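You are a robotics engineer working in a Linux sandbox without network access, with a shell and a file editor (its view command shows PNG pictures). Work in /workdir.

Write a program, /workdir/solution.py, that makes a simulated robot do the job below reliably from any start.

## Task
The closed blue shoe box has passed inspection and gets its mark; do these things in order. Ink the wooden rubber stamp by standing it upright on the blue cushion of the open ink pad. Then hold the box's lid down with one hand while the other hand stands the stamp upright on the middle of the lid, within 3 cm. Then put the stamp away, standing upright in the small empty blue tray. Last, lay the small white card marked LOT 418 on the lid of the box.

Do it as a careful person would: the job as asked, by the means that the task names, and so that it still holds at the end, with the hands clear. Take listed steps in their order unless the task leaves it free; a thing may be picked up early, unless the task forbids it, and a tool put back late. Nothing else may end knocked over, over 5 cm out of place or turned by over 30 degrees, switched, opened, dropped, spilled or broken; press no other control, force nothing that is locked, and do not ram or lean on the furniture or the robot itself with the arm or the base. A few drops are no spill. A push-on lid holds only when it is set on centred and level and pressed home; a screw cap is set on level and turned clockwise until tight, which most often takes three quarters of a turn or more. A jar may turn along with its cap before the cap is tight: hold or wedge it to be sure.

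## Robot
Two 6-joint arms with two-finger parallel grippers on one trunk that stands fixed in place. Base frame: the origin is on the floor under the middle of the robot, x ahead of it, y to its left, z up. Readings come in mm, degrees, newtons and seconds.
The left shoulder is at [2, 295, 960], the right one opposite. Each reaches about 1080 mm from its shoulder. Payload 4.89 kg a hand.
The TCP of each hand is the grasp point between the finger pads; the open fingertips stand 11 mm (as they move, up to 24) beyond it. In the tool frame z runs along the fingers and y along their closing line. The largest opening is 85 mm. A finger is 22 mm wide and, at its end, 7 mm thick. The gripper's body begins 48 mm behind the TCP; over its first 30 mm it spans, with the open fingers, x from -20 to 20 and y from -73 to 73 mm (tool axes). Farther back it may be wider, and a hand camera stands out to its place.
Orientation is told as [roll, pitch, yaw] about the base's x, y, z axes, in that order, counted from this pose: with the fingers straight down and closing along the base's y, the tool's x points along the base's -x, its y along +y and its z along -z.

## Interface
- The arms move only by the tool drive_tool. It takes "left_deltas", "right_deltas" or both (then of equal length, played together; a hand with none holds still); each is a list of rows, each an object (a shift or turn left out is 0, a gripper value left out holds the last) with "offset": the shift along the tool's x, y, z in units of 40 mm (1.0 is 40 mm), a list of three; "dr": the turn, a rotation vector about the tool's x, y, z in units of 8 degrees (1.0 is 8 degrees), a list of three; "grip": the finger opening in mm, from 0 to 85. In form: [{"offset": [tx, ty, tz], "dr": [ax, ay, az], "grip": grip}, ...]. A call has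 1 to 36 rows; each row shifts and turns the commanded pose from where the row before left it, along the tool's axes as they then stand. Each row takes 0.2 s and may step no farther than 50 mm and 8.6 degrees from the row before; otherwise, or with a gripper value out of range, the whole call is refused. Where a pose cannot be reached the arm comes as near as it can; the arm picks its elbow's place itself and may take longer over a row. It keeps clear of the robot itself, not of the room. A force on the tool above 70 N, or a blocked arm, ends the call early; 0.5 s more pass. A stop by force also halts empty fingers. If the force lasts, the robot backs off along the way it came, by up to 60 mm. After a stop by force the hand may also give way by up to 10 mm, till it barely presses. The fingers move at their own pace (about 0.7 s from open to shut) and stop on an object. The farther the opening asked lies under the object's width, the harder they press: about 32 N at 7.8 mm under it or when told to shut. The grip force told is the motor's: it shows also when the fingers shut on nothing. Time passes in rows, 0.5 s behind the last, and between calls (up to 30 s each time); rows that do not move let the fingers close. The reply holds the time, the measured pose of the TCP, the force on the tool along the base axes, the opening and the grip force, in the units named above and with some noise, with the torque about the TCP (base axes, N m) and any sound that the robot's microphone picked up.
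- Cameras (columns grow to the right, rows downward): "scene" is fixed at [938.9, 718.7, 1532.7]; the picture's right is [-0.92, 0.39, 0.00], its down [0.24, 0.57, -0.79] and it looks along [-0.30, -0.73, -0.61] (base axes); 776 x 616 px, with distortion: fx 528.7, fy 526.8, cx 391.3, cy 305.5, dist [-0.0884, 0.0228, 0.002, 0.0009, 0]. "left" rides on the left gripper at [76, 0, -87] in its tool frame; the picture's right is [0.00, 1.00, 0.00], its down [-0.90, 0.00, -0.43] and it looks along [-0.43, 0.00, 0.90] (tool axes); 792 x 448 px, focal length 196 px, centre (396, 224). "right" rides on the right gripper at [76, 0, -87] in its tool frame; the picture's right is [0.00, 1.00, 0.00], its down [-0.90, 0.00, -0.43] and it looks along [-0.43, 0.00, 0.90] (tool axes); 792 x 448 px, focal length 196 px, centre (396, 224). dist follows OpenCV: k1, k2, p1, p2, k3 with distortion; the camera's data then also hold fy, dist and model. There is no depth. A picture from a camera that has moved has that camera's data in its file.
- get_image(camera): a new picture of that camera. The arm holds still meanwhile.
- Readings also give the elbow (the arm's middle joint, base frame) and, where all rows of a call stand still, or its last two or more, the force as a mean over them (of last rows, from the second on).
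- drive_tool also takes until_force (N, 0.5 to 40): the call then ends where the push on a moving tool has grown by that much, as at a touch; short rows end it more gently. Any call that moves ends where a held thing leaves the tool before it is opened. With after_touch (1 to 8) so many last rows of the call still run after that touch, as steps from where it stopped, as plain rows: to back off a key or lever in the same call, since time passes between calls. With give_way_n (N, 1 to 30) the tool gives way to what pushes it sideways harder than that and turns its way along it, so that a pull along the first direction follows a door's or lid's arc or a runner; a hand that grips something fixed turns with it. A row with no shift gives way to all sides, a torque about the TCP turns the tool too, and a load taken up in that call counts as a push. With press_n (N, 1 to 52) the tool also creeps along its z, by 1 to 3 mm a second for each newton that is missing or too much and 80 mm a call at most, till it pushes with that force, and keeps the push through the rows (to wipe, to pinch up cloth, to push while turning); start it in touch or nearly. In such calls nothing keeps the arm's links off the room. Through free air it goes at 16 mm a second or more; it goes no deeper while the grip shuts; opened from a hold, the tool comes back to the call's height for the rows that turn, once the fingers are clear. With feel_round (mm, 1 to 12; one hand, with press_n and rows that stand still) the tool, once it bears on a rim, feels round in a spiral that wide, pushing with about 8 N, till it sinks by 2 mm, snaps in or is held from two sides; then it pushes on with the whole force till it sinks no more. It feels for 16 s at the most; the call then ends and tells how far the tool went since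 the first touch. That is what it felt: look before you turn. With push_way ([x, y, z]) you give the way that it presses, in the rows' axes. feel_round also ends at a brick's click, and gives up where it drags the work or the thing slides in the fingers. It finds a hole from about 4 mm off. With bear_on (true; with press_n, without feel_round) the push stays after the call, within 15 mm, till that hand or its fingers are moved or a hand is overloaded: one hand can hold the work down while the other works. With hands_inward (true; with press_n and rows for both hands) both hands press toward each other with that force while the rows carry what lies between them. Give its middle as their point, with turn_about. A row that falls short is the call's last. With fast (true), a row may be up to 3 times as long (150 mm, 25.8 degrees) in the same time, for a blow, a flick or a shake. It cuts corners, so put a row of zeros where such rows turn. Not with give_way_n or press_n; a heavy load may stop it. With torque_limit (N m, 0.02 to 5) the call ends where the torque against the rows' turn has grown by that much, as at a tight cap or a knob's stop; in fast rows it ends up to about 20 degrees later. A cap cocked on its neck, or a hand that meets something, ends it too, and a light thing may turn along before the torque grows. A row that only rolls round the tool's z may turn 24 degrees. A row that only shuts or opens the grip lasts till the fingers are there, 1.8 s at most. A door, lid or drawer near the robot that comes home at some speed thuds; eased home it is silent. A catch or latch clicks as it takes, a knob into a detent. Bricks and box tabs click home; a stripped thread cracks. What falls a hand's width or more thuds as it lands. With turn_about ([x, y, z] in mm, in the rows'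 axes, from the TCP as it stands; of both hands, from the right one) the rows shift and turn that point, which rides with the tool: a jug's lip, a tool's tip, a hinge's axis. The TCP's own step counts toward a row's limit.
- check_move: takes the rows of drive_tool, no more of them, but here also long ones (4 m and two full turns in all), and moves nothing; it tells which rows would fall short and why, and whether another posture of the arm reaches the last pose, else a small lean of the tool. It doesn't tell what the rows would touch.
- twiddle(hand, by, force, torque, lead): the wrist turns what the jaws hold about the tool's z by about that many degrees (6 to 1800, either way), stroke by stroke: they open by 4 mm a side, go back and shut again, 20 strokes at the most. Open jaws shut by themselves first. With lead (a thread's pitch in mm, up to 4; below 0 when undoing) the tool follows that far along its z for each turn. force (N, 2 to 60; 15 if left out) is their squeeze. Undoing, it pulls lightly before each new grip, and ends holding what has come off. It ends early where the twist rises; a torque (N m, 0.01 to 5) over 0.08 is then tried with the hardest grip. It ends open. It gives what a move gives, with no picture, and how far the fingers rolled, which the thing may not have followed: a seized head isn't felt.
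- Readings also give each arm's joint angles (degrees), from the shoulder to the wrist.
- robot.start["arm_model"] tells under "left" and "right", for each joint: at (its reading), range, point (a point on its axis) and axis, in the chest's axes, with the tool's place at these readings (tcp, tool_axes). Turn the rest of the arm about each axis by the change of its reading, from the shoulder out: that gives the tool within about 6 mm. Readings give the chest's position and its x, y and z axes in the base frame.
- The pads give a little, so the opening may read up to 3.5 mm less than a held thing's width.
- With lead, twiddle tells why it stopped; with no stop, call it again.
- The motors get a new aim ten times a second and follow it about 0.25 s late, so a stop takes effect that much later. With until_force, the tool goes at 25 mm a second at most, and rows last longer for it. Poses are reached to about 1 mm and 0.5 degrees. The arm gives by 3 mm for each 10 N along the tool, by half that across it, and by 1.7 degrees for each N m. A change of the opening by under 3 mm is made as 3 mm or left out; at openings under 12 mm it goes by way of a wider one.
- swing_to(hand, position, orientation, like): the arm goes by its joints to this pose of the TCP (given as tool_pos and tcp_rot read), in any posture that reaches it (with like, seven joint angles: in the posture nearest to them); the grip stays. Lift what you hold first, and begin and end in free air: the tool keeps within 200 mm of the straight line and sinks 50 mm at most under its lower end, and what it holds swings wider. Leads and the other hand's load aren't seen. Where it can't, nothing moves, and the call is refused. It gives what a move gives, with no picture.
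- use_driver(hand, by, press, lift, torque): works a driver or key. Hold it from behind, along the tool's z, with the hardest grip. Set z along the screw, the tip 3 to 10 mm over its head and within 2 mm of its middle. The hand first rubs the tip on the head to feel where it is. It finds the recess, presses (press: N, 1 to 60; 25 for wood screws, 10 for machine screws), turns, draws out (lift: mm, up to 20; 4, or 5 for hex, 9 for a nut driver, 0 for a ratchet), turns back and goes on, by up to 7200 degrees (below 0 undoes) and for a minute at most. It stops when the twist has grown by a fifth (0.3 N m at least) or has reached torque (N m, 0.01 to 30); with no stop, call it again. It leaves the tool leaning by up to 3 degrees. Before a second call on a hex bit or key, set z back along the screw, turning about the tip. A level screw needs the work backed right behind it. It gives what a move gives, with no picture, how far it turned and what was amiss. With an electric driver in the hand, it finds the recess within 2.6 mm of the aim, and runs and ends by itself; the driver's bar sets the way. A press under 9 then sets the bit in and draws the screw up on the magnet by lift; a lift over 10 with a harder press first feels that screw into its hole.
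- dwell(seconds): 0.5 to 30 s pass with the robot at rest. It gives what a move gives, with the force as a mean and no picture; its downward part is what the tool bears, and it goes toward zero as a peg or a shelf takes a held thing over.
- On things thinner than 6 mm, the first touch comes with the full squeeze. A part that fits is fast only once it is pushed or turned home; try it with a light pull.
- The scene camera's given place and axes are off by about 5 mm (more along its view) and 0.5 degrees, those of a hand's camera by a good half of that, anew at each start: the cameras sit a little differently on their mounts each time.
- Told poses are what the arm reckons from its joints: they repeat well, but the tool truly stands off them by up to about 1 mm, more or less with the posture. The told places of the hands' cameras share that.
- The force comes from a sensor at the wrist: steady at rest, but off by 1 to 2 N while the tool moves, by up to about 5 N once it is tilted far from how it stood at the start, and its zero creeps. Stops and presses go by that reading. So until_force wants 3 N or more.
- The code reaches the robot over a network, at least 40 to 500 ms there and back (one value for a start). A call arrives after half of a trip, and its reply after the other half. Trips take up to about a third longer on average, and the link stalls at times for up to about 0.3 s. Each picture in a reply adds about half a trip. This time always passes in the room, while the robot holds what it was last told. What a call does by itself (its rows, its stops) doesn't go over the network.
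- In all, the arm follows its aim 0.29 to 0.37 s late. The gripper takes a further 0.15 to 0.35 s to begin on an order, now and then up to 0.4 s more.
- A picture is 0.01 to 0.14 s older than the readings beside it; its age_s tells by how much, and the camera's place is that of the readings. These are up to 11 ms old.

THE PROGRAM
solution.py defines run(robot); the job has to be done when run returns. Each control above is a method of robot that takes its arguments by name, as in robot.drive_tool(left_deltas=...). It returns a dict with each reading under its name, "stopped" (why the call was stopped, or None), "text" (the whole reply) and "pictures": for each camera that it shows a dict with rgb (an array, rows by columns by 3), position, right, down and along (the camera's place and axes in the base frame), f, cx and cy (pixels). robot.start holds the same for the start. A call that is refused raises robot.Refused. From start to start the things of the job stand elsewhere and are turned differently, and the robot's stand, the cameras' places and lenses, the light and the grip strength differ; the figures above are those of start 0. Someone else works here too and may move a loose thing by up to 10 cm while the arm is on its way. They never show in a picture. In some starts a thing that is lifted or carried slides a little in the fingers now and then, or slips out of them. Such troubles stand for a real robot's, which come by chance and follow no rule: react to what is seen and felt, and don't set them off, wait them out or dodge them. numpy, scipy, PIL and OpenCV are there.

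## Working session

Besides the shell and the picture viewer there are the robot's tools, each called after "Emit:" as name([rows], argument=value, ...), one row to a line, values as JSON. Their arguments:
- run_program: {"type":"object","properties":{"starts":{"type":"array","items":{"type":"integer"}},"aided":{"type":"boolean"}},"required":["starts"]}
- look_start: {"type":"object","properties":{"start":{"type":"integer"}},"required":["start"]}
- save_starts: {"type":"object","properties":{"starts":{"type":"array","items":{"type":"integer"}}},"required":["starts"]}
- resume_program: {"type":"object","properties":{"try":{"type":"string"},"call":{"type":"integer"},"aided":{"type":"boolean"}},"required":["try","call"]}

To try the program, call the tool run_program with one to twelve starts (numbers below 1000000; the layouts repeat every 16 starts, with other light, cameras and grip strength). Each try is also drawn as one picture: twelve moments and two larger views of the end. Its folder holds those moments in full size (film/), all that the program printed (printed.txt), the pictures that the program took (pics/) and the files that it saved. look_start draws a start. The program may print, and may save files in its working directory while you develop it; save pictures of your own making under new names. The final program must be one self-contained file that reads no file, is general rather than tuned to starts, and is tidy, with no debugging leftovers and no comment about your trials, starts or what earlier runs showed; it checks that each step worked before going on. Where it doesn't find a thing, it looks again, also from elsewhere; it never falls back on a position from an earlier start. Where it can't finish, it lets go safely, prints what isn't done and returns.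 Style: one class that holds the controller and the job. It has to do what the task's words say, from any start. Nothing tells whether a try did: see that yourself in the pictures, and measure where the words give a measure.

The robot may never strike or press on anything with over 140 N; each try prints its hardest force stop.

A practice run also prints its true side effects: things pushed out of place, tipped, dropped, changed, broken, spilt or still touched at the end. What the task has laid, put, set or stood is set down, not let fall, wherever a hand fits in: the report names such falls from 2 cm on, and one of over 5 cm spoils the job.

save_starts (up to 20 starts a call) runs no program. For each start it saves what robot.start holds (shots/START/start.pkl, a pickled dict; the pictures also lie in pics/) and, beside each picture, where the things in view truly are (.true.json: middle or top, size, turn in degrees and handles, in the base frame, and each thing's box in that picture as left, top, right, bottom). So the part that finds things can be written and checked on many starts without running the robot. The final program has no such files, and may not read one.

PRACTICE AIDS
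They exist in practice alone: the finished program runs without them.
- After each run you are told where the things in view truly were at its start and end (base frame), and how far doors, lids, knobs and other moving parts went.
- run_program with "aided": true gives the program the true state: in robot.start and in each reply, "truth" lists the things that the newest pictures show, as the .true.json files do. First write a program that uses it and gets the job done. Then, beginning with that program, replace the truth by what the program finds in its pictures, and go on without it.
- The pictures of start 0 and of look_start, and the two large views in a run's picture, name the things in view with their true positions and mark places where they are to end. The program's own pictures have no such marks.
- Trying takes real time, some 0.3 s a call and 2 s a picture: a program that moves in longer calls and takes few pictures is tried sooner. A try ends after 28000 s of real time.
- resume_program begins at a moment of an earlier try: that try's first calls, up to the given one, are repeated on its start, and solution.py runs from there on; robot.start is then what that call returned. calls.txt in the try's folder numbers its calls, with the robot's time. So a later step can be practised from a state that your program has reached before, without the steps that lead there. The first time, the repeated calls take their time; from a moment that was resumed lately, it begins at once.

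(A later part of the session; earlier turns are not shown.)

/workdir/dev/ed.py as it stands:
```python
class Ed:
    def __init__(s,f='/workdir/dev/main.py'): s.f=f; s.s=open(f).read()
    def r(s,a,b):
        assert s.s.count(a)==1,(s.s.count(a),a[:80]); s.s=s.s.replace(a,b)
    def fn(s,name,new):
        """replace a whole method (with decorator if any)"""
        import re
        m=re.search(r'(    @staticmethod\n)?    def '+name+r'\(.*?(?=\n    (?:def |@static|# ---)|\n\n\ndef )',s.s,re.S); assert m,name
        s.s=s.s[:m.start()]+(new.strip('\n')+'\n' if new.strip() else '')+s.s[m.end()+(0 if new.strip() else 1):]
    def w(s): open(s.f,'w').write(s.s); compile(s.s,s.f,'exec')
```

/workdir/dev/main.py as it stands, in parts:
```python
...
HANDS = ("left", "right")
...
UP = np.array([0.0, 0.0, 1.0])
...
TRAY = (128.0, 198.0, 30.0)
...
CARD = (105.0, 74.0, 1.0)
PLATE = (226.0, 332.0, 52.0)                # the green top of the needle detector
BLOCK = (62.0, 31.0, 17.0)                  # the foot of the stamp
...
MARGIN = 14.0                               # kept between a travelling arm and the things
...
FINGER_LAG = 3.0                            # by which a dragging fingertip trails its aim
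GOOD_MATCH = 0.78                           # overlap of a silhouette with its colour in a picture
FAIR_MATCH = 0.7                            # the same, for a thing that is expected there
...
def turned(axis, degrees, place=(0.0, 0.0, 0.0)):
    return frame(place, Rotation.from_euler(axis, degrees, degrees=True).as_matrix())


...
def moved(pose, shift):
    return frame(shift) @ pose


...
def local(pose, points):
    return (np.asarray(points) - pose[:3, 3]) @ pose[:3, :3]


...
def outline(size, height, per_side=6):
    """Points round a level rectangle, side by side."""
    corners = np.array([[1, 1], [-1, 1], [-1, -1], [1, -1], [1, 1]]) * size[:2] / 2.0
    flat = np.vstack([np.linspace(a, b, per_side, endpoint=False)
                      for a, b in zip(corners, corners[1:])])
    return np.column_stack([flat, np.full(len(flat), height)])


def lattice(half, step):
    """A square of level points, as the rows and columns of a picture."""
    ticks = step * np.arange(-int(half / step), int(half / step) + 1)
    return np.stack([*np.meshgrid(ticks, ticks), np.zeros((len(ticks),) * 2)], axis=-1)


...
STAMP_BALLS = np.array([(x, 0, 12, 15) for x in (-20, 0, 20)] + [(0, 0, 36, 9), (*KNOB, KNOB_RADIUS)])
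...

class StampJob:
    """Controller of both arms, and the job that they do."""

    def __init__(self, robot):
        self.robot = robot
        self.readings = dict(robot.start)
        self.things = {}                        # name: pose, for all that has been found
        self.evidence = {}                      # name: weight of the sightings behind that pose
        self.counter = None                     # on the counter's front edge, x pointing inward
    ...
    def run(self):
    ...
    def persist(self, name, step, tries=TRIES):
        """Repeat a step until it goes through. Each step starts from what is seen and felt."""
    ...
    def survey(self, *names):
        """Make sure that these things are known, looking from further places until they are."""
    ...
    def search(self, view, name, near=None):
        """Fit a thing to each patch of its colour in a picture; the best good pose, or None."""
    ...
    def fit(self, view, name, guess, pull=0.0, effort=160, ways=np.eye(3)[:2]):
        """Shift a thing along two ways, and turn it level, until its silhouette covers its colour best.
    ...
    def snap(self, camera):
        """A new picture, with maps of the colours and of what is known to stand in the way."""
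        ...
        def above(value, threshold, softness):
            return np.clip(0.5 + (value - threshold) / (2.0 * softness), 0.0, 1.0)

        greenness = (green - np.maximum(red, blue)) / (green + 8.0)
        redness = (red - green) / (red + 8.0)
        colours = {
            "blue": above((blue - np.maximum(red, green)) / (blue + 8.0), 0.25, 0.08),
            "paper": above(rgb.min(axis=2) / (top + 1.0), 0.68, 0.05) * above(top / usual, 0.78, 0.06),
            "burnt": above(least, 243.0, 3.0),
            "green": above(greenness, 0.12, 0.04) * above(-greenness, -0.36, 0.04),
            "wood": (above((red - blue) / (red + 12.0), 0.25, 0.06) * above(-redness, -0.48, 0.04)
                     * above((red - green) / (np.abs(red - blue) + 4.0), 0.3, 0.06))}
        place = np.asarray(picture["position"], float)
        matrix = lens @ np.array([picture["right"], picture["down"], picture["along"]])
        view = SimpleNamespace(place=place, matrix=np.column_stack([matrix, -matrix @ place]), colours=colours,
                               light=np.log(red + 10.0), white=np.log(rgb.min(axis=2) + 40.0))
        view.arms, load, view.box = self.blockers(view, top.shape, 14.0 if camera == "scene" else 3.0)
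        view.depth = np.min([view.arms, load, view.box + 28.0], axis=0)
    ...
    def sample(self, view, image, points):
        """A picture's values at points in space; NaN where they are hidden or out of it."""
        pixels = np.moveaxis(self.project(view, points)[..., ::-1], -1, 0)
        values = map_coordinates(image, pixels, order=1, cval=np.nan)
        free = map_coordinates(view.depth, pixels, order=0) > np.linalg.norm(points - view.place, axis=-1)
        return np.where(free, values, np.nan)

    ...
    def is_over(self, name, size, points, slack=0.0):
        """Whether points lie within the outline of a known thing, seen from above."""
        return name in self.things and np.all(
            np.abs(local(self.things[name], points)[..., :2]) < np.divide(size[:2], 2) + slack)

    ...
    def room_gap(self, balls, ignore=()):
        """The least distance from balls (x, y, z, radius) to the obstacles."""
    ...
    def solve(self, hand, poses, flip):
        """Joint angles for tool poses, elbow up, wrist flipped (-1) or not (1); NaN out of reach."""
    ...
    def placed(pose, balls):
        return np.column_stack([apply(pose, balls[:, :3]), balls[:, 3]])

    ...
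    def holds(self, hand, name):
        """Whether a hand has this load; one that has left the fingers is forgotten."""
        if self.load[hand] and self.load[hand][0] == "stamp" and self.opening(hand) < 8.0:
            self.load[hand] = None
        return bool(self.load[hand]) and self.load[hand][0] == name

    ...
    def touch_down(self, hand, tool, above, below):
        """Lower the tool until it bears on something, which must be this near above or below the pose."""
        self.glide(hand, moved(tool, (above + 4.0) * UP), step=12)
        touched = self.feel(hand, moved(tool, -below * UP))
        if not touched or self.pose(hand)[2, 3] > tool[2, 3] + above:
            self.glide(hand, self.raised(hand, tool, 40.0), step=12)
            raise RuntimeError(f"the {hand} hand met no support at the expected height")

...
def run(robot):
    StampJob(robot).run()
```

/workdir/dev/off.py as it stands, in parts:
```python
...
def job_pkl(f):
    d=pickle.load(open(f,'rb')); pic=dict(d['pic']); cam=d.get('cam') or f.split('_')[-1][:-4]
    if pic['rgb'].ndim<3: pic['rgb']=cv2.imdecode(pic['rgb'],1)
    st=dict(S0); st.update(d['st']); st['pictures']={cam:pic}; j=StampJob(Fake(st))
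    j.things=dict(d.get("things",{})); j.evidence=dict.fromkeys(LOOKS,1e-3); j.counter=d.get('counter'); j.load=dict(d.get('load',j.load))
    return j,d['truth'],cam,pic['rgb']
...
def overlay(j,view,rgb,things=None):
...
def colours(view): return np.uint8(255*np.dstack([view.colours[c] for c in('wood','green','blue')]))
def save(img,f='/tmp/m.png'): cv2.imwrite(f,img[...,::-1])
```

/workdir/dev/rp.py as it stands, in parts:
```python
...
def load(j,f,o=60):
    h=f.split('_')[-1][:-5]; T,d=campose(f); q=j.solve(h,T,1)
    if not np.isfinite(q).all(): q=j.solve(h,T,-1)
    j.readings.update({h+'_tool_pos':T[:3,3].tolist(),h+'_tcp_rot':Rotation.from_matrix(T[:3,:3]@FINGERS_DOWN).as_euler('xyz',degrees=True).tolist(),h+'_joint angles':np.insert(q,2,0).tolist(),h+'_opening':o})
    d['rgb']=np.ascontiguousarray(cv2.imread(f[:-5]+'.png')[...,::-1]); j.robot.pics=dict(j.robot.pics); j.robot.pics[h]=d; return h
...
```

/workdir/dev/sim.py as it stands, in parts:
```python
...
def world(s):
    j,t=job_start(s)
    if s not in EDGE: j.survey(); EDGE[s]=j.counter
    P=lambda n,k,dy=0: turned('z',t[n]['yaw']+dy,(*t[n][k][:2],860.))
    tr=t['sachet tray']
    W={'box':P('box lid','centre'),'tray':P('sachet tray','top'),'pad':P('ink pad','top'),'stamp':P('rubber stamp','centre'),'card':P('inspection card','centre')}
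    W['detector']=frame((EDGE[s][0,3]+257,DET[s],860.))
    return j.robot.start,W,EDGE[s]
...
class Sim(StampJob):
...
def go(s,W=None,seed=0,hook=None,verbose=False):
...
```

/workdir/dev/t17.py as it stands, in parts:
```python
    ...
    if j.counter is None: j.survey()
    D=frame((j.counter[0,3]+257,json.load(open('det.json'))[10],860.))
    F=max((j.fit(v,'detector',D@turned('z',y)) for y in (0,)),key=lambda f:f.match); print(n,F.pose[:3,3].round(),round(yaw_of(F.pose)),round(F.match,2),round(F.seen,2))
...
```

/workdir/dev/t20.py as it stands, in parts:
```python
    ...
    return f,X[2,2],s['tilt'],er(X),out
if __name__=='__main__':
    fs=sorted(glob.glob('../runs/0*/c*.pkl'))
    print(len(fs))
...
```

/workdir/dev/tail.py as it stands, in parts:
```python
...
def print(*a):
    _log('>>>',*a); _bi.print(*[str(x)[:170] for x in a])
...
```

```bash
cd /workdir/dev; cp main_026.py main.py; cat > e31.py <<'EOF'
from ed import Ed
e=Ed()
e.r('''KNOB_OPENING = 62.0
''','''SAG = 28.0                                  # the stamp can slide down this far before it leaves the pads
KNOB_OPENING = 62.0
''')
e.r('''        """The rise that takes the stamp clear of its ground there, at the tray also of the rim."""
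        return TRAY[2] + 14.0 if self.is_over("tray", TRAY, pose[:3, 3], 20.0) else 24.0
''','''        """The rise that takes even a sagging stamp clear of its ground there, at the tray also of the rim."""
        return SAG + (TRAY[2] if self.is_over("tray", TRAY, pose[:3, 3], 20.0) else 4.0)
''')
e.r('''        self.touch_down(hand, tool, 16.0, 36.0)
''','''        self.touch_down(hand, tool, SAG, 36.0)
''')
e.r('''        To ignore the other arm is to take it as parked.
        """
        joints = self.solve(hand, np.array(poses), flip)
        if not np.isfinite(joints).all():
            return -np.inf
        balls = np.vstack([self.balls(hand, pose, q, opening, "load" not in ignore and "stamp" not in ignore)
                           for pose, q in zip(poses, joints)])
''','''        A held stamp takes up some room to sag as well. To ignore the other arm is to take it as parked.
        """
        joints = self.solve(hand, np.array(poses), flip)
        if not np.isfinite(joints).all():
            return -np.inf
        loaded = "load" not in ignore and "stamp" not in ignore
        parts = [self.balls(hand, pose, q, opening, loaded) for pose, q in zip(poses, joints)]
        if loaded and self.holds(hand, "stamp"):
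            parts += [self.placed(moved(pose, (MARGIN - SAG) * UP) @ self.load[hand][1], STAMP_BALLS) for pose in poses]
        balls = np.vstack(parts)
''')
e.r('''        while steps and self.persist(*steps[0]):
''','''        self.persist("looking over the counter", lambda: self.survey("detector"), tries=1)
        while steps and self.persist(*steps[0]):
''')
e.w()
EOF
./py e31.py; awk 'length>120' main.py; diff main_026.py main.py | head -60; cat det.json | head -c 400
cat > t23.py <<'EOF'
from off import *
import glob,main,re
from multiprocessing import Pool
DET=json.load(open('det.json'))
src=open('main.py').read()
mods={}
for th in (0.12,0.10,0.09,0.08):
    ns={}; exec(src.replace('above(greenness, 0.12, 0.04)',f'above(greenness, {th}, 0.04)').replace('GOOD_MATCH = 0.78','GOOD_MATCH = 0.3'),ns); mods[th]=ns
def one(run):
    fs=sorted(glob.glob(run+'/c*.pkl'))
    for f in fs:
        d=pickle.load(open(f,'rb'))
        if d.get('counter') is not None and d.get('cam') in HANDS: break
    else: return None
    if d['things']: return None
    s=int(run.split('start')[1]); j,t,cam,rgb=job_pkl(f); out=[]
    for th,ns in mods.items():
        k=ns['StampJob'](j.robot); k.counter=j.counter; v=k.snap(cam); P=k.search(v,'detector')
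        if P is None: out.append((0,0,np.nan,np.nan)); continue
        F=k.fit(v,'detector',P); out.append((F.match,F.seen,P[0,3]-j.counter[0,3]-257,P[1,3]-DET[s%16]))
    return f,out
if __name__=='__main__':
    runs=[r for r in sorted(glob.glob('../runs/0*')) if glob.glob(r+'/c*.pkl')]
    with Pool(2) as p: R=[r for r in p.imap(one,runs) if r]
    A=np.array([r[1] for r in R]); print(len(R))
    for i,th in enumerate(mods): print(th,'match',np.percentile(A[:,i,0],[0,2,10,50]).round(2),'dx',np.nanpercentile(A[:,i,2],[0,50,100]).round(),'dy',np.nanpercentile(A[:,i,3],[0,50,100]).round())
    for r in R:
        if min(o[0] for o in r[1])<.85: print(r[0][8:],[round(o[0],2) for o in r[1]])
EOF
time ./py t23.py
```

```text
40a41
> SAG = 28.0                                  # the stamp can slide down this far before it leaves the pads
174a176
>         self.persist("looking over the counter", lambda: self.survey("detector"), tries=1)
328,329c330,331
<         """The rise that takes the stamp clear of its ground there, at the tray also of the rim."""
<         return TRAY[2] + 14.0 if self.is_over("tray", TRAY, pose[:3, 3], 20.0) else 24.0
---
>         """The rise that takes even a sagging stamp clear of its ground there, at the tray also of the rim."""
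>         return SAG + (TRAY[2] if self.is_over("tray", TRAY, pose[:3, 3], 20.0) else 4.0)
416c418
<         self.touch_down(hand, tool, 16.0, 36.0)
---
>         self.touch_down(hand, tool, SAG, 36.0)
1326c1328
<         To ignore the other arm is to take it as parked.
---
>         A held stamp takes up some room to sag as well. To ignore the other arm is to take it as parked.
1331,1332c1333,1337
<         balls = np.vstack([self.balls(hand, pose, q, opening, "load" not in ignore and "stamp" not in ignore)
<                            for pose, q in zip(poses, joints)])
---
>         loaded = "load" not in ignore and "stamp" not in ignore
>         parts = [self.balls(hand, pose, q, opening, loaded) for pose, q in zip(poses, joints)]
>         if loaded and self.holds(hand, "stamp"):
>             parts += [self.placed(moved(pose, (MARGIN - SAG) * UP) @ self.load[hand][1], STAMP_BALLS) for pose in poses]
>         balls = np.vstack(parts)
[622,672,668,618,609,639,668,562,600,670,680,600,640,640,616,660]
109
0.12 match [0.   0.77 0.83 0.88] dx [-344.    1.   14.] dy [-29.  -0. 158.]
0.1 match [0.   0.82 0.9  0.92] dx [-362.    1.   13.] dy [-28.  -0. 258.]
0.09 match [0.   0.77 0.91 0.93] dx [-361.    1.   13.] dy [-30.  -1.  85.]
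0.08 match [0.   0.76 0.9  0.92] dx [-361.    0.   14.] dy [-30.  -1.  86.]
004_start0/c003_left.pkl [0, 0, 0, 0]
005_start0/c003_left.pkl [np.float32(0.87), np.float32(0.86), np.float32(0.76), np.float32(0.76)]
006_start2/c003_left.pkl [np.float32(0.84), np.float32(0.94), np.float32(0.95), np.float32(0.96)]
006_start4/c003_left.pkl [np.float32(0.83), np.float32(0.9), np.float32(0.91), np.float32(0.92)]
006_start5/c003_left.pkl [np.float32(0.84), np.float32(0.9), np.float32(0.9), np.float32(0.9)]
007_start2/c003_left.pkl [np.float32(0.84), np.float32(0.94), np.float32(0.95), np.float32(0.95)]
007_start4/c003_left.pkl [np.float32(0.83), np.float32(0.91), np.float32(0.91), np.float32(0.92)]
007_start8/c003_left.pkl [np.float32(0.85), np.float32(0.91), np.float32(0.92), np.float32(0.92)]
007_start9/c003_left.pkl [np.float32(0.84), np.float32(0.93), np.float32(0.95), np.float32(0.95)]
008_start11/c003_left.pkl [np.float32(0.82), np.float32(0.91), np.float32(0.92), np.float32(0.93)]
008_start4/c003_left.pkl [np.float32(0.82), np.float32(0.9), np.float32(0.92), np.float32(0.92)]
008_start8/c003_left.pkl [np.float32(0.85), np.float32(0.91), np.float32(0.92), np.float32(0.92)]
009_start19/c003_left.pkl [np.float32(0.88), np.float32(0.92), np.float32(0.93), 0]
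009_start23/c003_left.pkl [np.float32(0.82), np.float32(0.76), np.float32(0.91), np.float32(0.92)]
010_start19/c003_left.pkl [np.float32(0.88), np.float32(0.93), np.float32(0.76), np.float32(0.77)]
010_start20/c003_left.pkl [np.float32(0.82), np.float32(0.91), np.float32(0.92), np.float32(0.92)]
010_start29/c003_left.pkl [np.float32(0.83), np.float32(0.9), np.float32(0.91), np.float32(0.92)]
011_start39/c003_left.pkl [np.float32(0.84), np.float32(0.91), np.float32(0.91), np.float32(0.91)]
012_start39/c003_left.pkl [np.float32(0.84), np.float32(0.91), np.float32(0.91), np.float32(0.91)]
014_start44/c003_left.pkl [np.float32(0.84), np.float32(0.91), np.float32(0.91), np.float32(0.91)]
014_start45/c003_left.pkl [np.float32(0.83), np.float32(0.89), np.float32(0.91), np.float32(0.92)]
014_start50/c003_left.pkl [np.float32(0.84), np.float32(0.93), np.float32(0.95), np.float32(0.95)]
015_start51/c003_left.pkl [np.float32(0.85), np.float32(0.91), np.float32(0.91), np.float32(0.91)]
015_start53/c003_left.pkl [np.float32(0.9), np.float32(0.85), np.float32(0.85), np.float32(0.85)]
015_start56/c003_left.pkl [np.float32(0.82), np.float32(0.89), np.float32(0.9), np.float32(0.9)]
016_start58/c003_left.pkl [np.float32(0.84), np.float32(0.94), np.float32(0.95), np.float32(0.95)]
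016_start59/c003_left.pkl [np.float32(0.89), np.float32(0.82), np.float32(0.82), np.float32(0.82)]
016_start61/c003_left.pkl [np.float32(0.84), np.float32(0.91), np.float32(0.92), np.float32(0.92)]
016_start64/c003_left.pkl [np.float32(0.83), np.float32(0.9), np.float32(0.91), np.float32(0.92)]
017_start69/c003_left.pkl [np.float32(0.75), np.float32(0.87), np.float32(0.9), np.float32(0.91)]
017_start72/c003_left.pkl [np.float32(0.83), np.float32(0.92), np.float32(0.93), np.float32(0.93)]
020_start67/c003_left.pkl [np.float32(0.85), np.float32(0.84), np.float32(0.84), np.float32(0.84)]
024_start75/c003_left.pkl [np.float32(0.84), np.float32(0.92), np.float32(0.93), np.float32(0.93)]
024_start77/c003_left.pkl [np.float32(0.84), np.float32(0.9), np.float32(0.91), np.float32(0.91)]
028_start124/c003_left.pkl [np.float32(0.82), np.float32(0.83), np.float32(0.88), np.float32(0.89)]
028_start138/c003_left.pkl [np.float32(0.77), np.float32(0.9), np.float32(0.94), np.float32(0.96)]
real	0m31.481s
user	0m59.898s
sys	0m1.524s
```

```bash
cd /workdir/dev; sed -i 's/if min(o\[0\] for o in r\[1\])<.85: print(r\[0\]\[8:\],\[round(o\[0\],2) for o in r\[1\]\])/if min(o[0] for o in r[1][1:])<.84 or max(abs(o[2]) for o in r[1])>20: print(r[0][8:],[("%.2f %.2f %.0f %.0f"%o) for o in r[1]])/' t23.py; ./py t23.py | tail -14
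cat > t24.py <<'EOF'
from off import *
ims=[]
src=open('main.py').read(); ns={}; exec(src.replace('above(greenness, 0.12, 0.04)','above(greenness, 0.09, 0.04)').replace('GOOD_MATCH = 0.78','GOOD_MATCH = 0.3'),ns)
for f in ('005_start0/c003_left.pkl','010_start19/c003_left.pkl','016_start59/c003_left.pkl'):
    j,t,cam,rgb=job_pkl('../runs/'+f); k=ns['StampJob'](j.robot); k.counter=j.counter; v=k.snap(cam); P=k.search(v,'detector')
    ims.append(np.hstack([overlay(k,v,rgb,{'detector':P}),colours(v)]))
save(cv2.resize(np.vstack(ims),None,fx=.7,fy=.7))
EOF
./py t24.py
```

```text
009_start19/c003_left.pkl ['0.88 1.00 -2 5', '0.92 1.00 -0 6', '0.93 1.00 -2 6', '0.00 0.00 nan nan']
009_start23/c003_left.pkl ['0.82 0.83 -329 158', '0.76 0.67 -326 258', '0.91 1.00 -3 -1', '0.92 1.00 -2 -1']
010_start19/c003_left.pkl ['0.88 1.00 -2 5', '0.93 1.00 -1 6', '0.76 0.75 -352 26', '0.77 0.76 -353 27']
010_start20/c003_left.pkl ['0.82 0.89 -341 114', '0.91 1.00 -4 5', '0.92 1.00 -4 5', '0.92 1.00 -4 6']
010_start29/c003_left.pkl ['0.83 0.93 -344 83', '0.90 1.00 -9 -28', '0.91 1.00 -7 -28', '0.92 1.00 -8 -27']
011_start34/c003_left.pkl ['0.90 0.92 -26 -9', '0.90 0.92 -25 -10', '0.91 0.92 -25 -9', '0.91 0.92 -25 -9']
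014_start45/c003_left.pkl ['0.83 0.93 -340 82', '0.89 1.00 1 -23', '0.91 1.00 -0 -22', '0.92 1.00 1 -22']
015_start53/c003_left.pkl ['0.90 1.00 4 -29', '0.85 0.67 -348 9', '0.85 0.69 -353 -1', '0.85 0.70 -352 -1']
016_start59/c003_left.pkl ['0.89 1.00 -9 8', '0.82 0.61 -362 83', '0.82 0.61 -361 85', '0.82 0.62 -361 86']
016_start64/c003_left.pkl ['0.83 0.92 -342 102', '0.90 1.00 -9 -9', '0.91 1.00 -8 -9', '0.92 1.00 -9 -8']
017_start67/c003_left.pkl ['0.86 1.00 5 -9', '0.91 1.00 1 -11', '0.86 0.72 -357 9', '0.86 0.68 -356 13']
017_start72/c003_left.pkl ['0.83 0.85 -335 118', '0.92 1.00 3 12', '0.93 1.00 3 12', '0.93 1.00 2 12']
020_start67/c003_left.pkl ['0.85 1.00 3 -11', '0.84 0.82 -358 3', '0.84 0.82 -358 -1', '0.84 0.86 -358 -2']
028_start124/c003_left.pkl ['0.82 0.94 -329 80', '0.83 0.94 -329 81', '0.88 1.00 5 -30', '0.89 1.00 4 -30']
```

View /tmp/m.png

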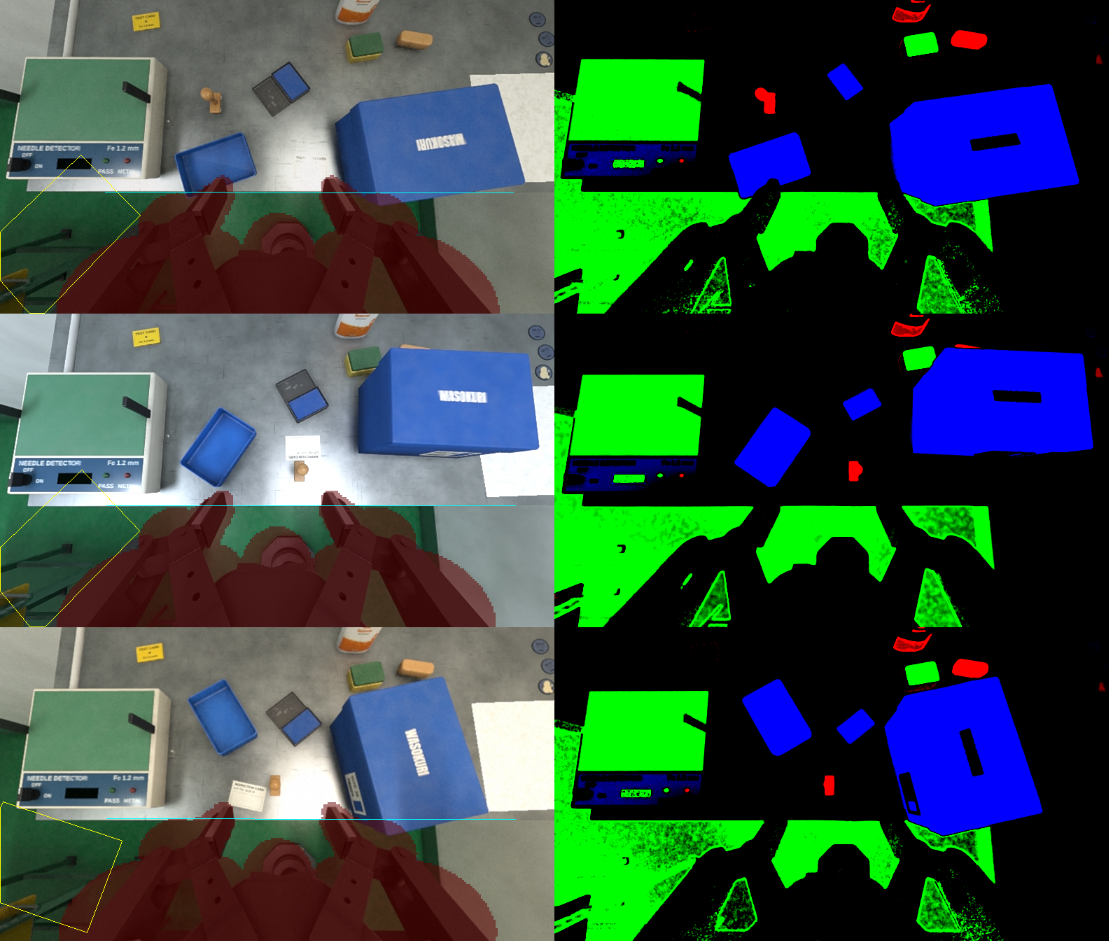

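```bash
cd /workdir/dev; cat > e32.py <<'EOF'
from ed import Ed
e=Ed()
e.r('''            depth, along, _ = local(self.counter, place)
            if not (-30 < depth < 560 and abs(along) < 900):
                continue
            if near is not None and np.linalg.norm(place[:2] - near[:2, 3]) > 150:
                continue
''','''            if not self.over_counter(place) or near is not None and np.linalg.norm(place[:2] - near[:2, 3]) > 150:
                continue
''')
e.r('''                and fit.seen > (0.85 if name == "stamp" else 0.55)]
''','''                and fit.seen > (0.85 if name == "stamp" else 0.55) and self.over_counter(fit.pose[:3, 3])]
''')
e.r('''    def is_over(self, name''','''    def over_counter(self, place):
        depth, along, _ = local(self.counter, place)
        return -30 < depth < 560 and abs(along) < 900

    def is_over(self, name''')
e.w()
EOF
./py e32.py; awk 'length>120' main.py; sed -i "s/.replace('GOOD_MATCH = 0.78','GOOD_MATCH = 0.3')//" t23.py; ./py t23.py | tail -20
```

```text
109
0.12 match [0.   0.   0.   0.88] dx [-26.   2.  14.] dy [-29.  -0.  41.]
0.1 match [0.   0.   0.9  0.92] dx [-25.   1.  13.] dy [-28.  -1.  41.]
0.09 match [0.   0.   0.91 0.93] dx [-25.   1.  13.] dy [-30.  -1.  38.]
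0.08 match [0.   0.   0.9  0.92] dx [-25.   1.  14.] dy [-30.  -1.  43.]
004_start0/c003_left.pkl ['0.00 0.00 nan nan', '0.00 0.00 nan nan', '0.00 0.00 nan nan', '0.00 0.00 nan nan']
005_start0/c003_left.pkl ['0.87 1.00 2 -0', '0.00 0.00 nan nan', '0.00 0.00 nan nan', '0.00 0.00 nan nan']
006_start3/c003_left.pkl ['0.87 1.00 4 -0', '0.93 1.00 2 -0', '0.93 1.00 2 -1', '0.00 0.00 nan nan']
009_start19/c003_left.pkl ['0.88 1.00 -2 5', '0.92 1.00 -0 6', '0.93 1.00 -2 6', '0.00 0.00 nan nan']
009_start23/c003_left.pkl ['0.00 0.00 nan nan', '0.00 0.00 nan nan', '0.91 1.00 -3 -1', '0.92 1.00 -2 -1']
010_start19/c003_left.pkl ['0.88 1.00 -2 5', '0.93 1.00 -1 6', '0.00 0.00 nan nan', '0.00 0.00 nan nan']
011_start34/c003_left.pkl ['0.90 0.92 -26 -9', '0.90 0.92 -25 -10', '0.91 0.92 -25 -9', '0.91 0.92 -25 -9']
015_start53/c003_left.pkl ['0.90 1.00 4 -29', '0.00 0.00 nan nan', '0.00 0.00 nan nan', '0.00 0.00 nan nan']
016_start59/c003_left.pkl ['0.89 1.00 -9 8', '0.00 0.00 nan nan', '0.00 0.00 nan nan', '0.00 0.00 nan nan']
017_start67/c003_left.pkl ['0.86 1.00 5 -9', '0.91 1.00 1 -11', '0.00 0.00 nan nan', '0.00 0.00 nan nan']
020_start67/c003_left.pkl ['0.85 1.00 3 -11', '0.00 0.00 nan nan', '0.00 0.00 nan nan', '0.00 0.00 nan nan']
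028_start124/c003_left.pkl ['0.00 0.00 nan nan', '0.00 0.00 nan nan', '0.88 1.00 5 -30', '0.89 1.00 4 -30']
```

```bash
cd /workdir/dev; cat > t25.py <<'EOF'
from off import *
import glob
DET=json.load(open('det.json')); P=[];Fl=[]
for run in sorted(glob.glob('../runs/0*')):
    f=run+'/c003_left.pkl'
    try: j,t,cam,rgb=job_pkl(f)
    except Exception: continue
    if j.counter is None or j.things: continue
    s=int(run.split('start')[1]); v=j.snap(cam)
    rgb=cv2.GaussianBlur(rgb.astype(np.float32),(0,0),.6); least,top=rgb.min(2),rgb.max(2); grey=(least>.7*top)&(top>70)&(top<240); usual=np.median(top[grey]); rgb*=np.median(rgb[grey].mean(axis=1,keepdims=True)/rgb[grey],axis=0)
    g=(rgb[...,1]-np.maximum(rgb[...,0],rgb[...,2]))/(rgb[...,1]+8)
    pts=lattice(90,10).reshape(-1,3)*(1,1.4,1)+(j.counter[0,3]+257,DET[s%16],912)
    a=j.sample(v,top/usual,pts); b=j.sample(v,g,pts)
    if np.isfinite(a).sum()<20: continue
    P.append([*np.nanpercentile(a,[10,50,90]),*np.nanpercentile(b,[10,50,90])])
    pts=lattice(100,10).reshape(-1,3)*(1,4,1)+(j.counter[0,3]-130,400,860)
    a=j.sample(v,top/usual,pts); b=j.sample(v,g,pts); k=b>.08
    Fl.append([*np.nanpercentile(a[k],[10,50,90]),*np.nanpercentile(b[k],[10,50,90])])
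np.set_printoptions(precision=2,suppress=True)
print('plate: bright 10/50/90, green 10/50/90\n',np.percentile(P,[0,5,50,95,100],axis=0)); print('floor\n',np.percentile(Fl,[0,5,50,95,100],axis=0))
EOF
./py t25.py
```

```text
plate: bright 10/50/90, green 10/50/90
 [[ 0.23  0.3   0.75 -0.04 -0.01  0.13]
 [ 0.87  0.9   0.93  0.13  0.15  0.16]
 [ 0.98  1.02  1.07  0.15  0.16  0.17]
 [ 1.06  1.11  1.16  0.18  0.18  0.19]
 [ 1.27  1.38  1.44  0.18  0.19  0.2 ]]
floor
 [[0.3  0.4  0.56 0.18 0.26 0.29]
 [0.34 0.45 0.59 0.19 0.27 0.3 ]
 [0.4  0.51 0.71 0.2  0.28 0.32]
 [0.47 0.62 0.8  0.22 0.3  0.34]
 [0.55 0.71 0.93 0.28 0.32 0.37]]
```

```bash
cd /workdir/dev; cat > e33.py <<'EOF'
from ed import Ed
e=Ed()
e.r('''            "green": above(greenness, 0.12, 0.04) * above(-greenness, -0.36, 0.04),
''','''            "green": above(greenness, 0.09, 0.04) * above(-greenness, -0.27, 0.04) * above(top / usual, 0.65, 0.06),
''')
e.w()
EOF
./py e33.py; awk 'length>120' main.py; sed -i "s/for th in (0.12,0.10,0.09,0.08)/for th in (0.10,0.09,0.08)/; s/src.replace('above(greenness, 0.12, 0.04)'/src.replace('above(greenness, 0.09, 0.04)'/" t23.py; ./py t23.py | tail -20
cat > t26.py <<'EOF'
"""detector search on every stored picture (any viewpoint): false finds?"""
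from off import *
import glob,random
from multiprocessing import Pool
DET=json.load(open('det.json'))
def one(f):
    try: j,t,cam,rgb=job_pkl(f)
    except Exception: return None
    if j.counter is None or '004_' in f: return None
    s=int(f.split('start')[1].split('/')[0]); j.things.pop('detector',None); v=j.snap(cam); P=j.search(v,'detector')
    return f,cam,None if P is None else (P[0,3]-j.counter[0,3]-257,P[1,3]-DET[s%16])
if __name__=='__main__':
    fs=sorted(glob.glob('../runs/0*/c*.pkl')); random.seed(1); fs=random.sample(fs,900)+[f for f in fs if 'scene' in f][::3]
    with Pool(2) as p: R=[r for r in p.imap(one,fs,10) if r]
    for c in ('left','right','scene'):
        S=[r for r in R if r[1]==c]; F=np.array([r[2] for r in S if r[2]]).reshape(-1,2); print(c,len(S),'found',len(F),np.percentile(np.abs(F),[50,90,100],axis=0).round().tolist() if len(F) else '')
    for r in R:
        if r[2] and np.hypot(*r[2])>45: print(r[0][8:],np.round(r[2]))
EOF
time ./py t26.py
```

```text
109
0.1 match [0.   0.9  0.93 0.95] dx [-25.   0.  14.] dy [-35.  -0.  42.]
0.09 match [0.   0.92 0.94 0.95] dx [-24.   1.  13.] dy [-31.  -0.  41.]
0.08 match [0.   0.92 0.94 0.95] dx [-25.   1.  13.] dy [-31.  -1.  42.]
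004_start0/c003_left.pkl ['0.00 0.00 nan nan', '0.00 0.00 nan nan', '0.00 0.00 nan nan']
011_start34/c003_left.pkl ['0.94 0.92 -25 -12', '0.94 0.92 -24 -12', '0.94 0.92 -25 -12']
left 552 found 124 [[3.0, 7.0], [9.0, 18.0], [18.0, 28.0]]
right 316 found 72 [[4.0, 7.0], [10.0, 24.0], [16.0, 34.0]]
scene 70 found 17 [[9.0, 11.0], [15.0, 23.0], [19.0, 31.0]]
real	1m2.130s
user	1m52.283s
sys	0m8.098s
```

```bash
cd /workdir/dev; time ./py sim.py; cp main.py /tmp/new.py; cp main_026.py main.py; echo OLD; ./py sim.py; cp /tmp/new.py main.py
```

```text
OK   0 88c 862r gap50 8s l:s@14 l:s@130 r:s@3 r:c@130 0 
OK   1 77c 747r gap41 8s l:s@14 l:s@130 l:s@3 r:c@130 0 
OK   2 73c 684r gap42 10s l:s@14 l:s@130 l:s@3 r:c@130 0 
OK   3 79c 761r gap61 6s r:s@14 r:s@130 r:s@3 r:c@130 0 
OK   4 88c 830r gap28 10s l:s@14 r:s@130 l:s@3 r:c@130 1 putting the stamp away: the stamp is not where it was seen
OK   5 84c 796r gap33 11s l:s@14 l:s@130 l:s@3 r:c@130 1 putting the stamp away: the stamp is not where it was seen
OK   6 81c 792r gap51 6s l:s@14 r:s@130 l:s@3 r:c@130 0 
OK   7 98c 856r gap61 14s l:s@14 r:s@130 l:s@3 r:c@130 3 putting the stamp away: the stamp is not where it was seen
OK   8 85c 809r gap35 9s l:s@14 l:s@130 r:s@3 r:c@130 1 inking the stamp: the stamp is not where it was seen
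OK   9 79c 771r gap43 7s l:s@14 r:s@130 l:s@3 r:c@130 0 
OK   10 83c 853r gap52 7s l:s@14 l:s@130 l:s@3 r:c@130 0 
OK   11 77c 704r gap32 10s l:s@14 l:s@130 l:s@3 r:c@130 0 
OK   12 80c 823r gap45 7s l:s@14 r:s@130 r:s@3 r:c@130 0 
OK   13 77c 743r gap48 7s l:s@14 l:s@130 l:s@3 r:c@130 0 
OK   14 73c 673r gap63 8s l:s@14 l:s@130 l:s@3 r:c@130 0 
OK   15 79c 776r gap34 8s l:s@14 l:s@130 l:s@3 r:c@130 0 
OLD
OK   0 90c 845r gap51 7s l:s@14 l:s@130 r:s@3 r:c@130 0 
OK   1 79c 736r gap32 8s l:s@14 l:s@130 l:s@3 r:c@130 0 
OK   2 75c 671r gap42 9s l:s@14 l:s@130 l:s@3 r:c@130 0 
OK   3 81c 750r gap61 5s r:s@14 r:s@130 r:s@3 r:c@130 0 
OK   4 90c 817r gap28 10s l:s@14 r:s@130 l:s@3 r:c@130 1 putting the stamp away: the stamp is not where it was seen
OK   5 86c 786r gap33 11s l:s@14 l:s@130 l:s@3 r:c@130 1 putting the stamp away: the stamp is not where it was seen
OK   6 83c 781r gap51 6s l:s@14 r:s@130 l:s@3 r:c@130 0 
OK   7 100c 845r gap61 14s l:s@14 r:s@130 l:s@3 r:c@130 3 putting the stamp away: the stamp is not where it was seen
OK   8 87c 796r gap45 9s l:s@14 l:s@130 r:s@3 r:c@130 1 inking the stamp: the stamp is not where it was seen
OK   9 81c 760r gap43 8s l:s@14 r:s@130 l:s@3 r:c@130 0 
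OK   10 85c 801r gap52 7s l:s@14 l:s@130 l:s@3 r:c@130 0 
OK   11 79c 691r gap32 9s l:s@14 l:s@130 l:s@3 r:c@130 0 
OK   12 82c 814r gap44 7s l:s@14 r:s@130 r:s@3 r:c@130 0 
OK   13 79c 732r gap48 7s l:s@14 l:s@130 l:s@3 r:c@130 0 
OK   14 75c 658r gap63 8s l:s@14 l:s@130 l:s@3 r:c@130 0 
OK   15 81c 752r gap34 8s l:s@14 l:s@130 l:s@3 r:c@130 0 
real	1m15.279s
user	2m21.589s
sys	0m0.222s
```

```bash
cd /workdir/dev; cat > t27.py <<'EOF'
"""tray shifted by 100 mm: is the job still done?"""
from sim import *
from multiprocessing import Pool
def f(a):
    s,ang=a; st,W,edge=world(s); W=dict(W); W['tray']=moved(W['tray'],100*turned('z',ang)[:3,0])
    j=Sim(st,W,edge,np.random.default_rng(0)); j.things={k:v for k,v in W.items() if k not in('tray','card')}
    rim=j.placed(W['tray'],np.column_stack([outline(TRAY,10),np.zeros(24)]))
    if j.room_gap(rim,('counter',))<3 or local(edge,W['tray'][:3,3])[0]<50: return None
    ok,txt,j=go(s,W,seed=s,) ; return ok,ang,W['tray'][:2,3].round(),txt
if __name__=='__main__':
    with Pool(2) as p:
        R=[r for r in p.imap(f,[(s,a) for s in range(16) for a in (0,45,-45)]) if r]
    print(len(R),sum(r[0] for r in R))
    for r in R:
        if not r[0] or r[3].count('s@')>3: print(r[1],r[2],r[3][:200])
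EOF
time timeout 560 ./py t27.py
```

```text
12 12
0 [901. 263.] OK   3 90c 854r gap44 7s r:s@14 r:s@130 r:s@14 l:s@3 r:c@130 0 
real	0m53.204s
user	1m42.629s
sys	0m0.354s
```

```bash
cd /workdir/dev; cat > sag.py <<'EOF'

_pick=StampJob.pick_stamp
def _sagging(self,hand,grip):
    _pick(self,hand,grip)
    T=self.pose(hand); self.load[hand]='stamp',np.linalg.inv(T)@moved(T@self.load[hand][1],21*UP)
StampJob.pick_stamp=_sagging
EOF
cat main.py tail.py sag.py > ../solution.py
```

```text
(no output)
```

Emit:
run_program(starts=[138,124,71,64], aided=true)

```text
start 138: the program ran to its end; ended at 376 s after 228 calls; force stops 0; side effects: none; picture: runs/029_start138/film.png
truly, at the start (base frame, mm): rubber stamp middle [753.0, 262.0, 899.0], turned 0.0 degrees; ink pad top [970.0, 127.0, 874.0], turned 65.0 degrees; box lid middle [875.0, -250.0, 972.0], turned -101.0 degrees; sachet tray top [1024.0, 409.0, 863.0], turned -68.0 degrees; inspection card middle [787.0, 33.0, 860.0], turned 100.0 degrees
truly, at the end (base frame, mm): rubber stamp middle [718.0, 160.0, 899.0], turned -92.0 degrees; ink pad top [970.0, 127.0, 874.0], turned 65.0 degrees; box lid middle [875.0, -250.0, 972.0], turned -101.0 degrees; sachet tray top [1024.0, 409.0, 863.0], turned -68.0 degrees; inspection card middle [787.0, 33.0, 860.0], turned 100.0 degrees
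truly, parts that move: spray bottle trigger turns from 0 (shut) to 20 (open) degrees: -0 at the start, -0 to -0 on the way, -0 at the end
done: inking the stamp
done: stamping the lid
putting the stamp away: the tray is out of reach in this grip
putting the stamp away: the tray is out of reach in this grip
putting the stamp away: the tray is out of reach in this grip
putting the stamp away: the tray is out of reach in this grip
putting the stamp away: the tray is out of reach in this grip
putting the stamp away: the tray is out of reach in this grip
putting the stamp away: the tray is out of reach in this grip
putting the stamp away: the tray is out of reach in this grip
putting the stamp away: the tray is out of reach in this grip
putting the stamp away: the tray is out of reach in this grip
putting the stamp away: the tray is out of reach in this grip
putting the stamp away: the tray is out of reach in this grip
not done: putting the stamp away, laying the card on the lid
truth: ['ink pad 2mm tilt0', 'box lid 3mm tilt0', 'ink pad 256mm tilt0', 'ink pad 255mm tilt0', 'ink pad 254mm tilt0', 'ink pad 254mm tilt0', 'ink pad 253mm tilt0', 'ink pad 254

start 124: the program ran to its end; ended at 416 s after 231 calls; force stops 0; side effects: none; picture: runs/029_start124/film.png
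truly, at the start (base frame, mm): rubber stamp middle [721.0, 125.0, 899.0], turned 0.0 degrees; ink pad top [856.0, 0.0, 874.0], turned -112.0 degrees; box lid middle [772.0, -341.0, 972.0], turned -160.0 degrees; sachet tray top [655.0, 309.0, 863.0], turned -28.0 degrees; inspection card middle [677.0, -23.0, 860.0], turned 70.0 degrees; sachet tray middle [655.0, 309.0, 875.0], turned 62.0 degrees; shoe box middle [772.0, -341.0, 923.0], turned -160.0 degrees
truly, at the end (base frame, mm): rubber stamp middle [712.0, 119.0, 899.0], turned -101.0 degrees; ink pad top [856.0, 0.0, 874.0], turned -112.0 degrees; box lid middle [772.0, -341.0, 972.0], turned -160.0 degrees; sachet tray top [655.0, 309.0, 863.0], turned -28.0 degrees; inspection card middle [677.0, -23.0, 860.0], turned 70.0 degrees; sachet tray middle [655.0, 309.0, 875.0], turned 62.0 degrees; shoe box middle [772.0, -341.0, 923.0], turned -160.0 degrees
truly, parts that move: spray bottle trigger turns from 0 (shut) to 20 (open) degrees: -0 at the start, -0 to -0 on the way, -0 at the end
done: inking the stamp
done: stamping the lid
putting the stamp away: the tray is out of reach in this grip
putting the stamp away: the tray is out of reach in this grip
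putting the stamp away: the tray is out of reach in this grip
putting the stamp away: the tray is out of reach in this grip
putting the stamp away: the tray is out of reach in this grip
putting the stamp away: the tray is out of reach in this grip
putting the stamp away: the tray is out of reach in this grip
putting the stamp away: the tray is out of reach in this grip
putting the stamp away: the tray is out of reach in this grip
putting the stamp away: the tray is out of reach in this grip
putting the stamp away: the tray is out of reach in this grip
putting the stamp away: the tray is out of reach in this grip
not done: putting the stamp away, laying the card on the lid
truth: ['ink pad 3mm tilt0', 'box lid 7mm tilt0', 'ink pad 157mm tilt0', 'ink pad 186mm tilt0', 'ink pad 187mm tilt0', 'ink pad 187mm tilt0', 'ink pad 187mm tilt0', 'ink pad 186

start 71: the program ran to its end; ended at 452 s after 234 calls; force stops 0; side effects: none; picture: runs/029_start71/film.png
truly, at the start (base frame, mm): rubber stamp middle [776.0, 102.0, 899.0], turned 0.0 degrees; ink pad top [888.0, 40.0, 874.0], turned -168.0 degrees; box lid middle [710.0, -366.0, 972.0], turned -136.0 degrees; sachet tray top [979.0, 275.0, 863.0], turned -17.0 degrees; inspection card middle [717.0, -91.0, 860.0], turned 160.0 degrees; shoe box middle [710.0, -366.0, 923.0], turned -136.0 degrees
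truly, at the end (base frame, mm): rubber stamp middle [671.0, 39.0, 899.0], turned -87.0 degrees; ink pad top [888.0, 40.0, 874.0], turned -167.0 degrees; box lid middle [710.0, -366.0, 972.0], turned -136.0 degrees; sachet tray top [979.0, 275.0, 863.0], turned -17.0 degrees; inspection card middle [717.0, -91.0, 860.0], turned 160.0 degrees; shoe box middle [710.0, -366.0, 923.0], turned -136.0 degrees
truly, parts that move: top packing bench drawer slides from 0 (shut) to 495 (open) mm: 0 at the start, 0 to 0 on the way, 0 at the end; spray bottle trigger turns from 0 (shut) to 20 (open) degrees: -0 at the start, -0 to -0 on the way, -0 at the end
done: inking the stamp
done: stamping the lid
putting the stamp away: the tray is out of reach in this grip
looking for the card: the card is not seen
putting the stamp away: the tray is out of reach in this grip
putting the stamp away: the tray is out of reach in this grip
putting the stamp away: the tray is out of reach in this grip
putting the stamp away: stopped in row 6 (left hand): the held thing left the tool; the commanded pose is now the measured one
putting the stamp away: the stamp is not where it was seen
putting the stamp away: the tray is out of reach in this grip
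putting the stamp away: the tray is out of reach in this grip
putting the stamp away: the tray is out of reach in this grip
putting the stamp away: the tray is out of reach in this grip
putting the stamp away: the tray is out of reach in this grip
putting the stamp away: the tray is out of reach in this grip
not done: putting the stamp away, laying the card on the lid
truth: ['ink pad 2mm tilt0', 'box lid 7mm tilt0', 'ink pad 185mm tilt0', 'ink pad 216mm tilt0', 'ink pad 217mm tilt0', 'ink pad 217mm tilt0', 'ink pad 198mm tilt0', 'ink pad 217

start 64: the program ran to its end; ended at 438 s after 230 calls; force stops 0; side effects: none; picture: runs/029_start64/film.png
truly, at the start (base frame, mm): rubber stamp middle [894.0, 282.0, 899.0], turned 0.0 degrees; ink pad top [962.0, 57.0, 874.0], turned 36.0 degrees; box lid middle [755.0, -243.0, 972.0], turned 98.0 degrees; sachet tray top [709.0, 269.0, 863.0], turned -161.0 degrees; inspection card middle [702.0, -4.0, 860.0], turned -93.0 degrees; shoe box middle [755.0, -243.0, 923.0], turned 98.0 degrees
truly, at the end (base frame, mm): rubber stamp middle [846.0, -2.0, 899.0], turned 69.0 degrees; ink pad top [962.0, 57.0, 874.0], turned 36.0 degrees; box lid middle [755.0, -243.0, 972.0], turned 98.0 degrees; sachet tray top [709.0, 269.0, 863.0], turned -161.0 degrees; inspection card middle [702.0, -4.0, 860.0], turned -93.0 degrees; sachet tray middle [709.0, 269.0, 875.0], turned -71.0 degrees; shoe box middle [755.0, -243.0, 923.0], turned 98.0 degrees
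truly, parts that move: spray bottle trigger turns from 0 (shut) to 20 (open) degrees: -0 at the start, -0 to -0 on the way, -0 at the end
done: inking the stamp
done: stamping the lid
putting the stamp away: the tray is out of reach in this grip
putting the stamp away: the tray is out of reach in this grip
putting the stamp away: the tray is out of reach in this grip
putting the stamp away: the tray is out of reach in this grip
putting the stamp away: the tray is out of reach in this grip
putting the stamp away: the tray is out of reach in this grip
putting the stamp away: the tray is out of reach in this grip
putting the stamp away: the tray is out of reach in this grip
putting the stamp away: the tray is out of reach in this grip
putting the stamp away: the tray is out of reach in this grip
putting the stamp away: the tray is out of reach in this grip
putting the stamp away: the tray is out of reach in this grip
not done: putting the stamp away, laying the card on the lid
truth: ['ink pad 3mm tilt0', 'box lid 4mm tilt0', 'ink pad 141mm tilt0', 'ink pad 131mm tilt0', 'ink pad 131mm tilt0', 'ink pad 130mm tilt0', 'ink pad 130mm tilt0', 'ink pad 130
```

```bash
cd /workdir/dev; cat > sag.py <<'EOF'

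_pick=StampJob.pick_stamp
def _sagging(self,hand,grip):
    kg=self.knob_grip
    self.knob_grip=lambda attitude: moved(kg(attitude),16*UP)
    try: _pick(self,hand,grip)
    finally: del self.knob_grip
    T=self.pose(hand); self.load[hand]='stamp',np.linalg.inv(T)@moved(T@self.load[hand][1],16*UP)
StampJob.pick_stamp=_sagging
EOF
cat main.py tail.py sag.py > ../solution.py; grep -n "left the tool" -B8 -A22 ../runs/029_start71/log.txt | cut -c1-200 | head -70
```

```text
167-#118 t232.3 _sagging/pick_stamp/travel  l 1r p[651.0, 53.1, 988.0] F[1.3, -0.1, -1.7] o62.1 q[18, 21, 95, 135, 83, 160] 
168-#119 tNone gging/pick_stamp/confirm_stamp/see_stamp left 
169-     look 0.1s tray d(2,3,-1deg); pad d(-1,-1,-0deg); stamp d(-1,-1,0deg) true[671.0, 39.0, 899.0] tilt0 up1.0
170-#120 t234.2 _sagging/pick_stamp/glide  l 3r p[659.6, 47.0, 959.6] F[0.7, 0.6, -1.4] o62.1 q[18, 24, 95, 138, 83, 160] 
171-#121 t236.2 _sagging/pick_stamp/glide  l 6r p[669.2, 38.1, 922.2] F[0.9, 0.7, -1.2] o62.1 q[19, 28, 95, 142, 83, 160] 
172-#122 tNone gging/pick_stamp/confirm_stamp/see_stamp left 
173-     look 0.1s pad d(-0,-1,-0deg); stamp d(-2,0,0deg) true[671.0, 39.0, 899.0] tilt0 up1.0
174-#123 t238.7 _sagging/pick_stamp/set_fingers  l 2r p[669.2, 38.2, 922.5] F[0.5, 0.7, -0.2] o31.3 q[19, 28, 95, 142, 83, 160] 
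175:#124 t240.6 _sagging/pick_stamp/glide  l 6r p[669.2, 38.2, 954.2] F[1.2, 0.2, -1.9] o0.0 q[19, 26, 93, 138, 83, 160] stopped in row 6 (left hand): the held thing left the tool; the commanded pose 
176-#125 t242.4 _sagging/pick_stamp/glide  
177:>>> putting the stamp away: stopped in row 6 (left hand): the held thing left the tool; the commanded pose is now the measured one
178-#126 tNone survey left 
179-     look 0.1s tray d(2,4,-1deg); pad d(-0,-1,-0deg)
180-#127 tNone survey right 
181-     look 0.4s box d(-2,-2,1deg); stamp d(-2,-7,-2deg) true[633.0, 80.0, 876.0] tilt89 up0.0
182-#128 t249.9 survey/look_closer/viewpoints  l 28r p[657.1, 66.6, 1032.2] F[-0.8, 0.4, -0.7] o0.0 q[20, 27, 72, 99, 90, 19] 
183-#129 tNone survey/look_closer left 
184-     look 0.4s box d(-2,-2,1deg); stamp d(0,3,-1deg) true[633.0, 80.0, 876.0] tilt89 up0.0
185-     plan_transfer 3.9s ('right', 'counter', [-80.0, 160.0, 180.0])
186-#130 t258.0 park/travel  l 13r p[438.3, 298.7, 1210.1] F[-0.2, -0.3, -0.4] o0.0 q[-2, -15, 93, 78, 90, -2] 
187-#131 t259.7 _sagging/pick_stamp/travel/set_fingers  r 2r p[439.6, -299.4, 1210.0] F[0.3, -0.2, 0.2] o46.1 q[-2, -15, 93, 78, 90, -2] 
188-#132 t264.5 _sagging/pick_stamp/travel  r 20r p[614.8, 128.8, 954.4] F[0.0, -0.3, 0.0] o46.1 q[40, 51, 43, 84, 107, -58] 
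189-#133 tNone gging/pick_stamp/confirm_stamp/see_stamp right 
190-     look 0.4s tray d(3,3,-1deg); pad d(-1,-0,-0deg); stamp d(1,1,0deg) true[662.0, 22.0, 876.0] tilt89 up0.0
191->>> putting the stamp away: the stamp is not where it was seen
192-     plan_transfer 3.7s ('right', 'counter', [-80.0, 160.0, 180.0])
193-#134 t270.5 _sagging/pick_stamp/travel  r 4r p[643.5, 68.2, 954.3] F[0.0, -0.1, -0.5] o46.1 q[35, 46, 52, 89, 108, -63] 
194-#135 tNone gging/pick_stamp/confirm_stamp/see_stamp right 
195-     look 0.1s tray d(3,4,-0deg); pad d(-1,-0,-0deg); stamp d(1,0,0deg) true[662.0, 22.0, 876.0] tilt89 up0.0
196-#136 t272.4 _sagging/pick_stamp/glide  r 3r p[645.2, 58.0, 925.9] F[-0.5, 0.1, 0.5] o46.1 q[35, 46, 56, 94, 108, -64] 
197-#137 t276.1 _sagging/pick_stamp/feel  r 14r p[648.3, 44.6, 888.3] F[-0.1, -0.3, 0.1] o46.1 q[34, 47, 61, 99, 108, -65] 
198-#138 tNone gging/pick_stamp/confirm_stamp/see_stamp right 
199-     look 0.2s stamp d(1,-1,-1deg) true[662.0, 22.0, 876.0] tilt89 up0.0
```

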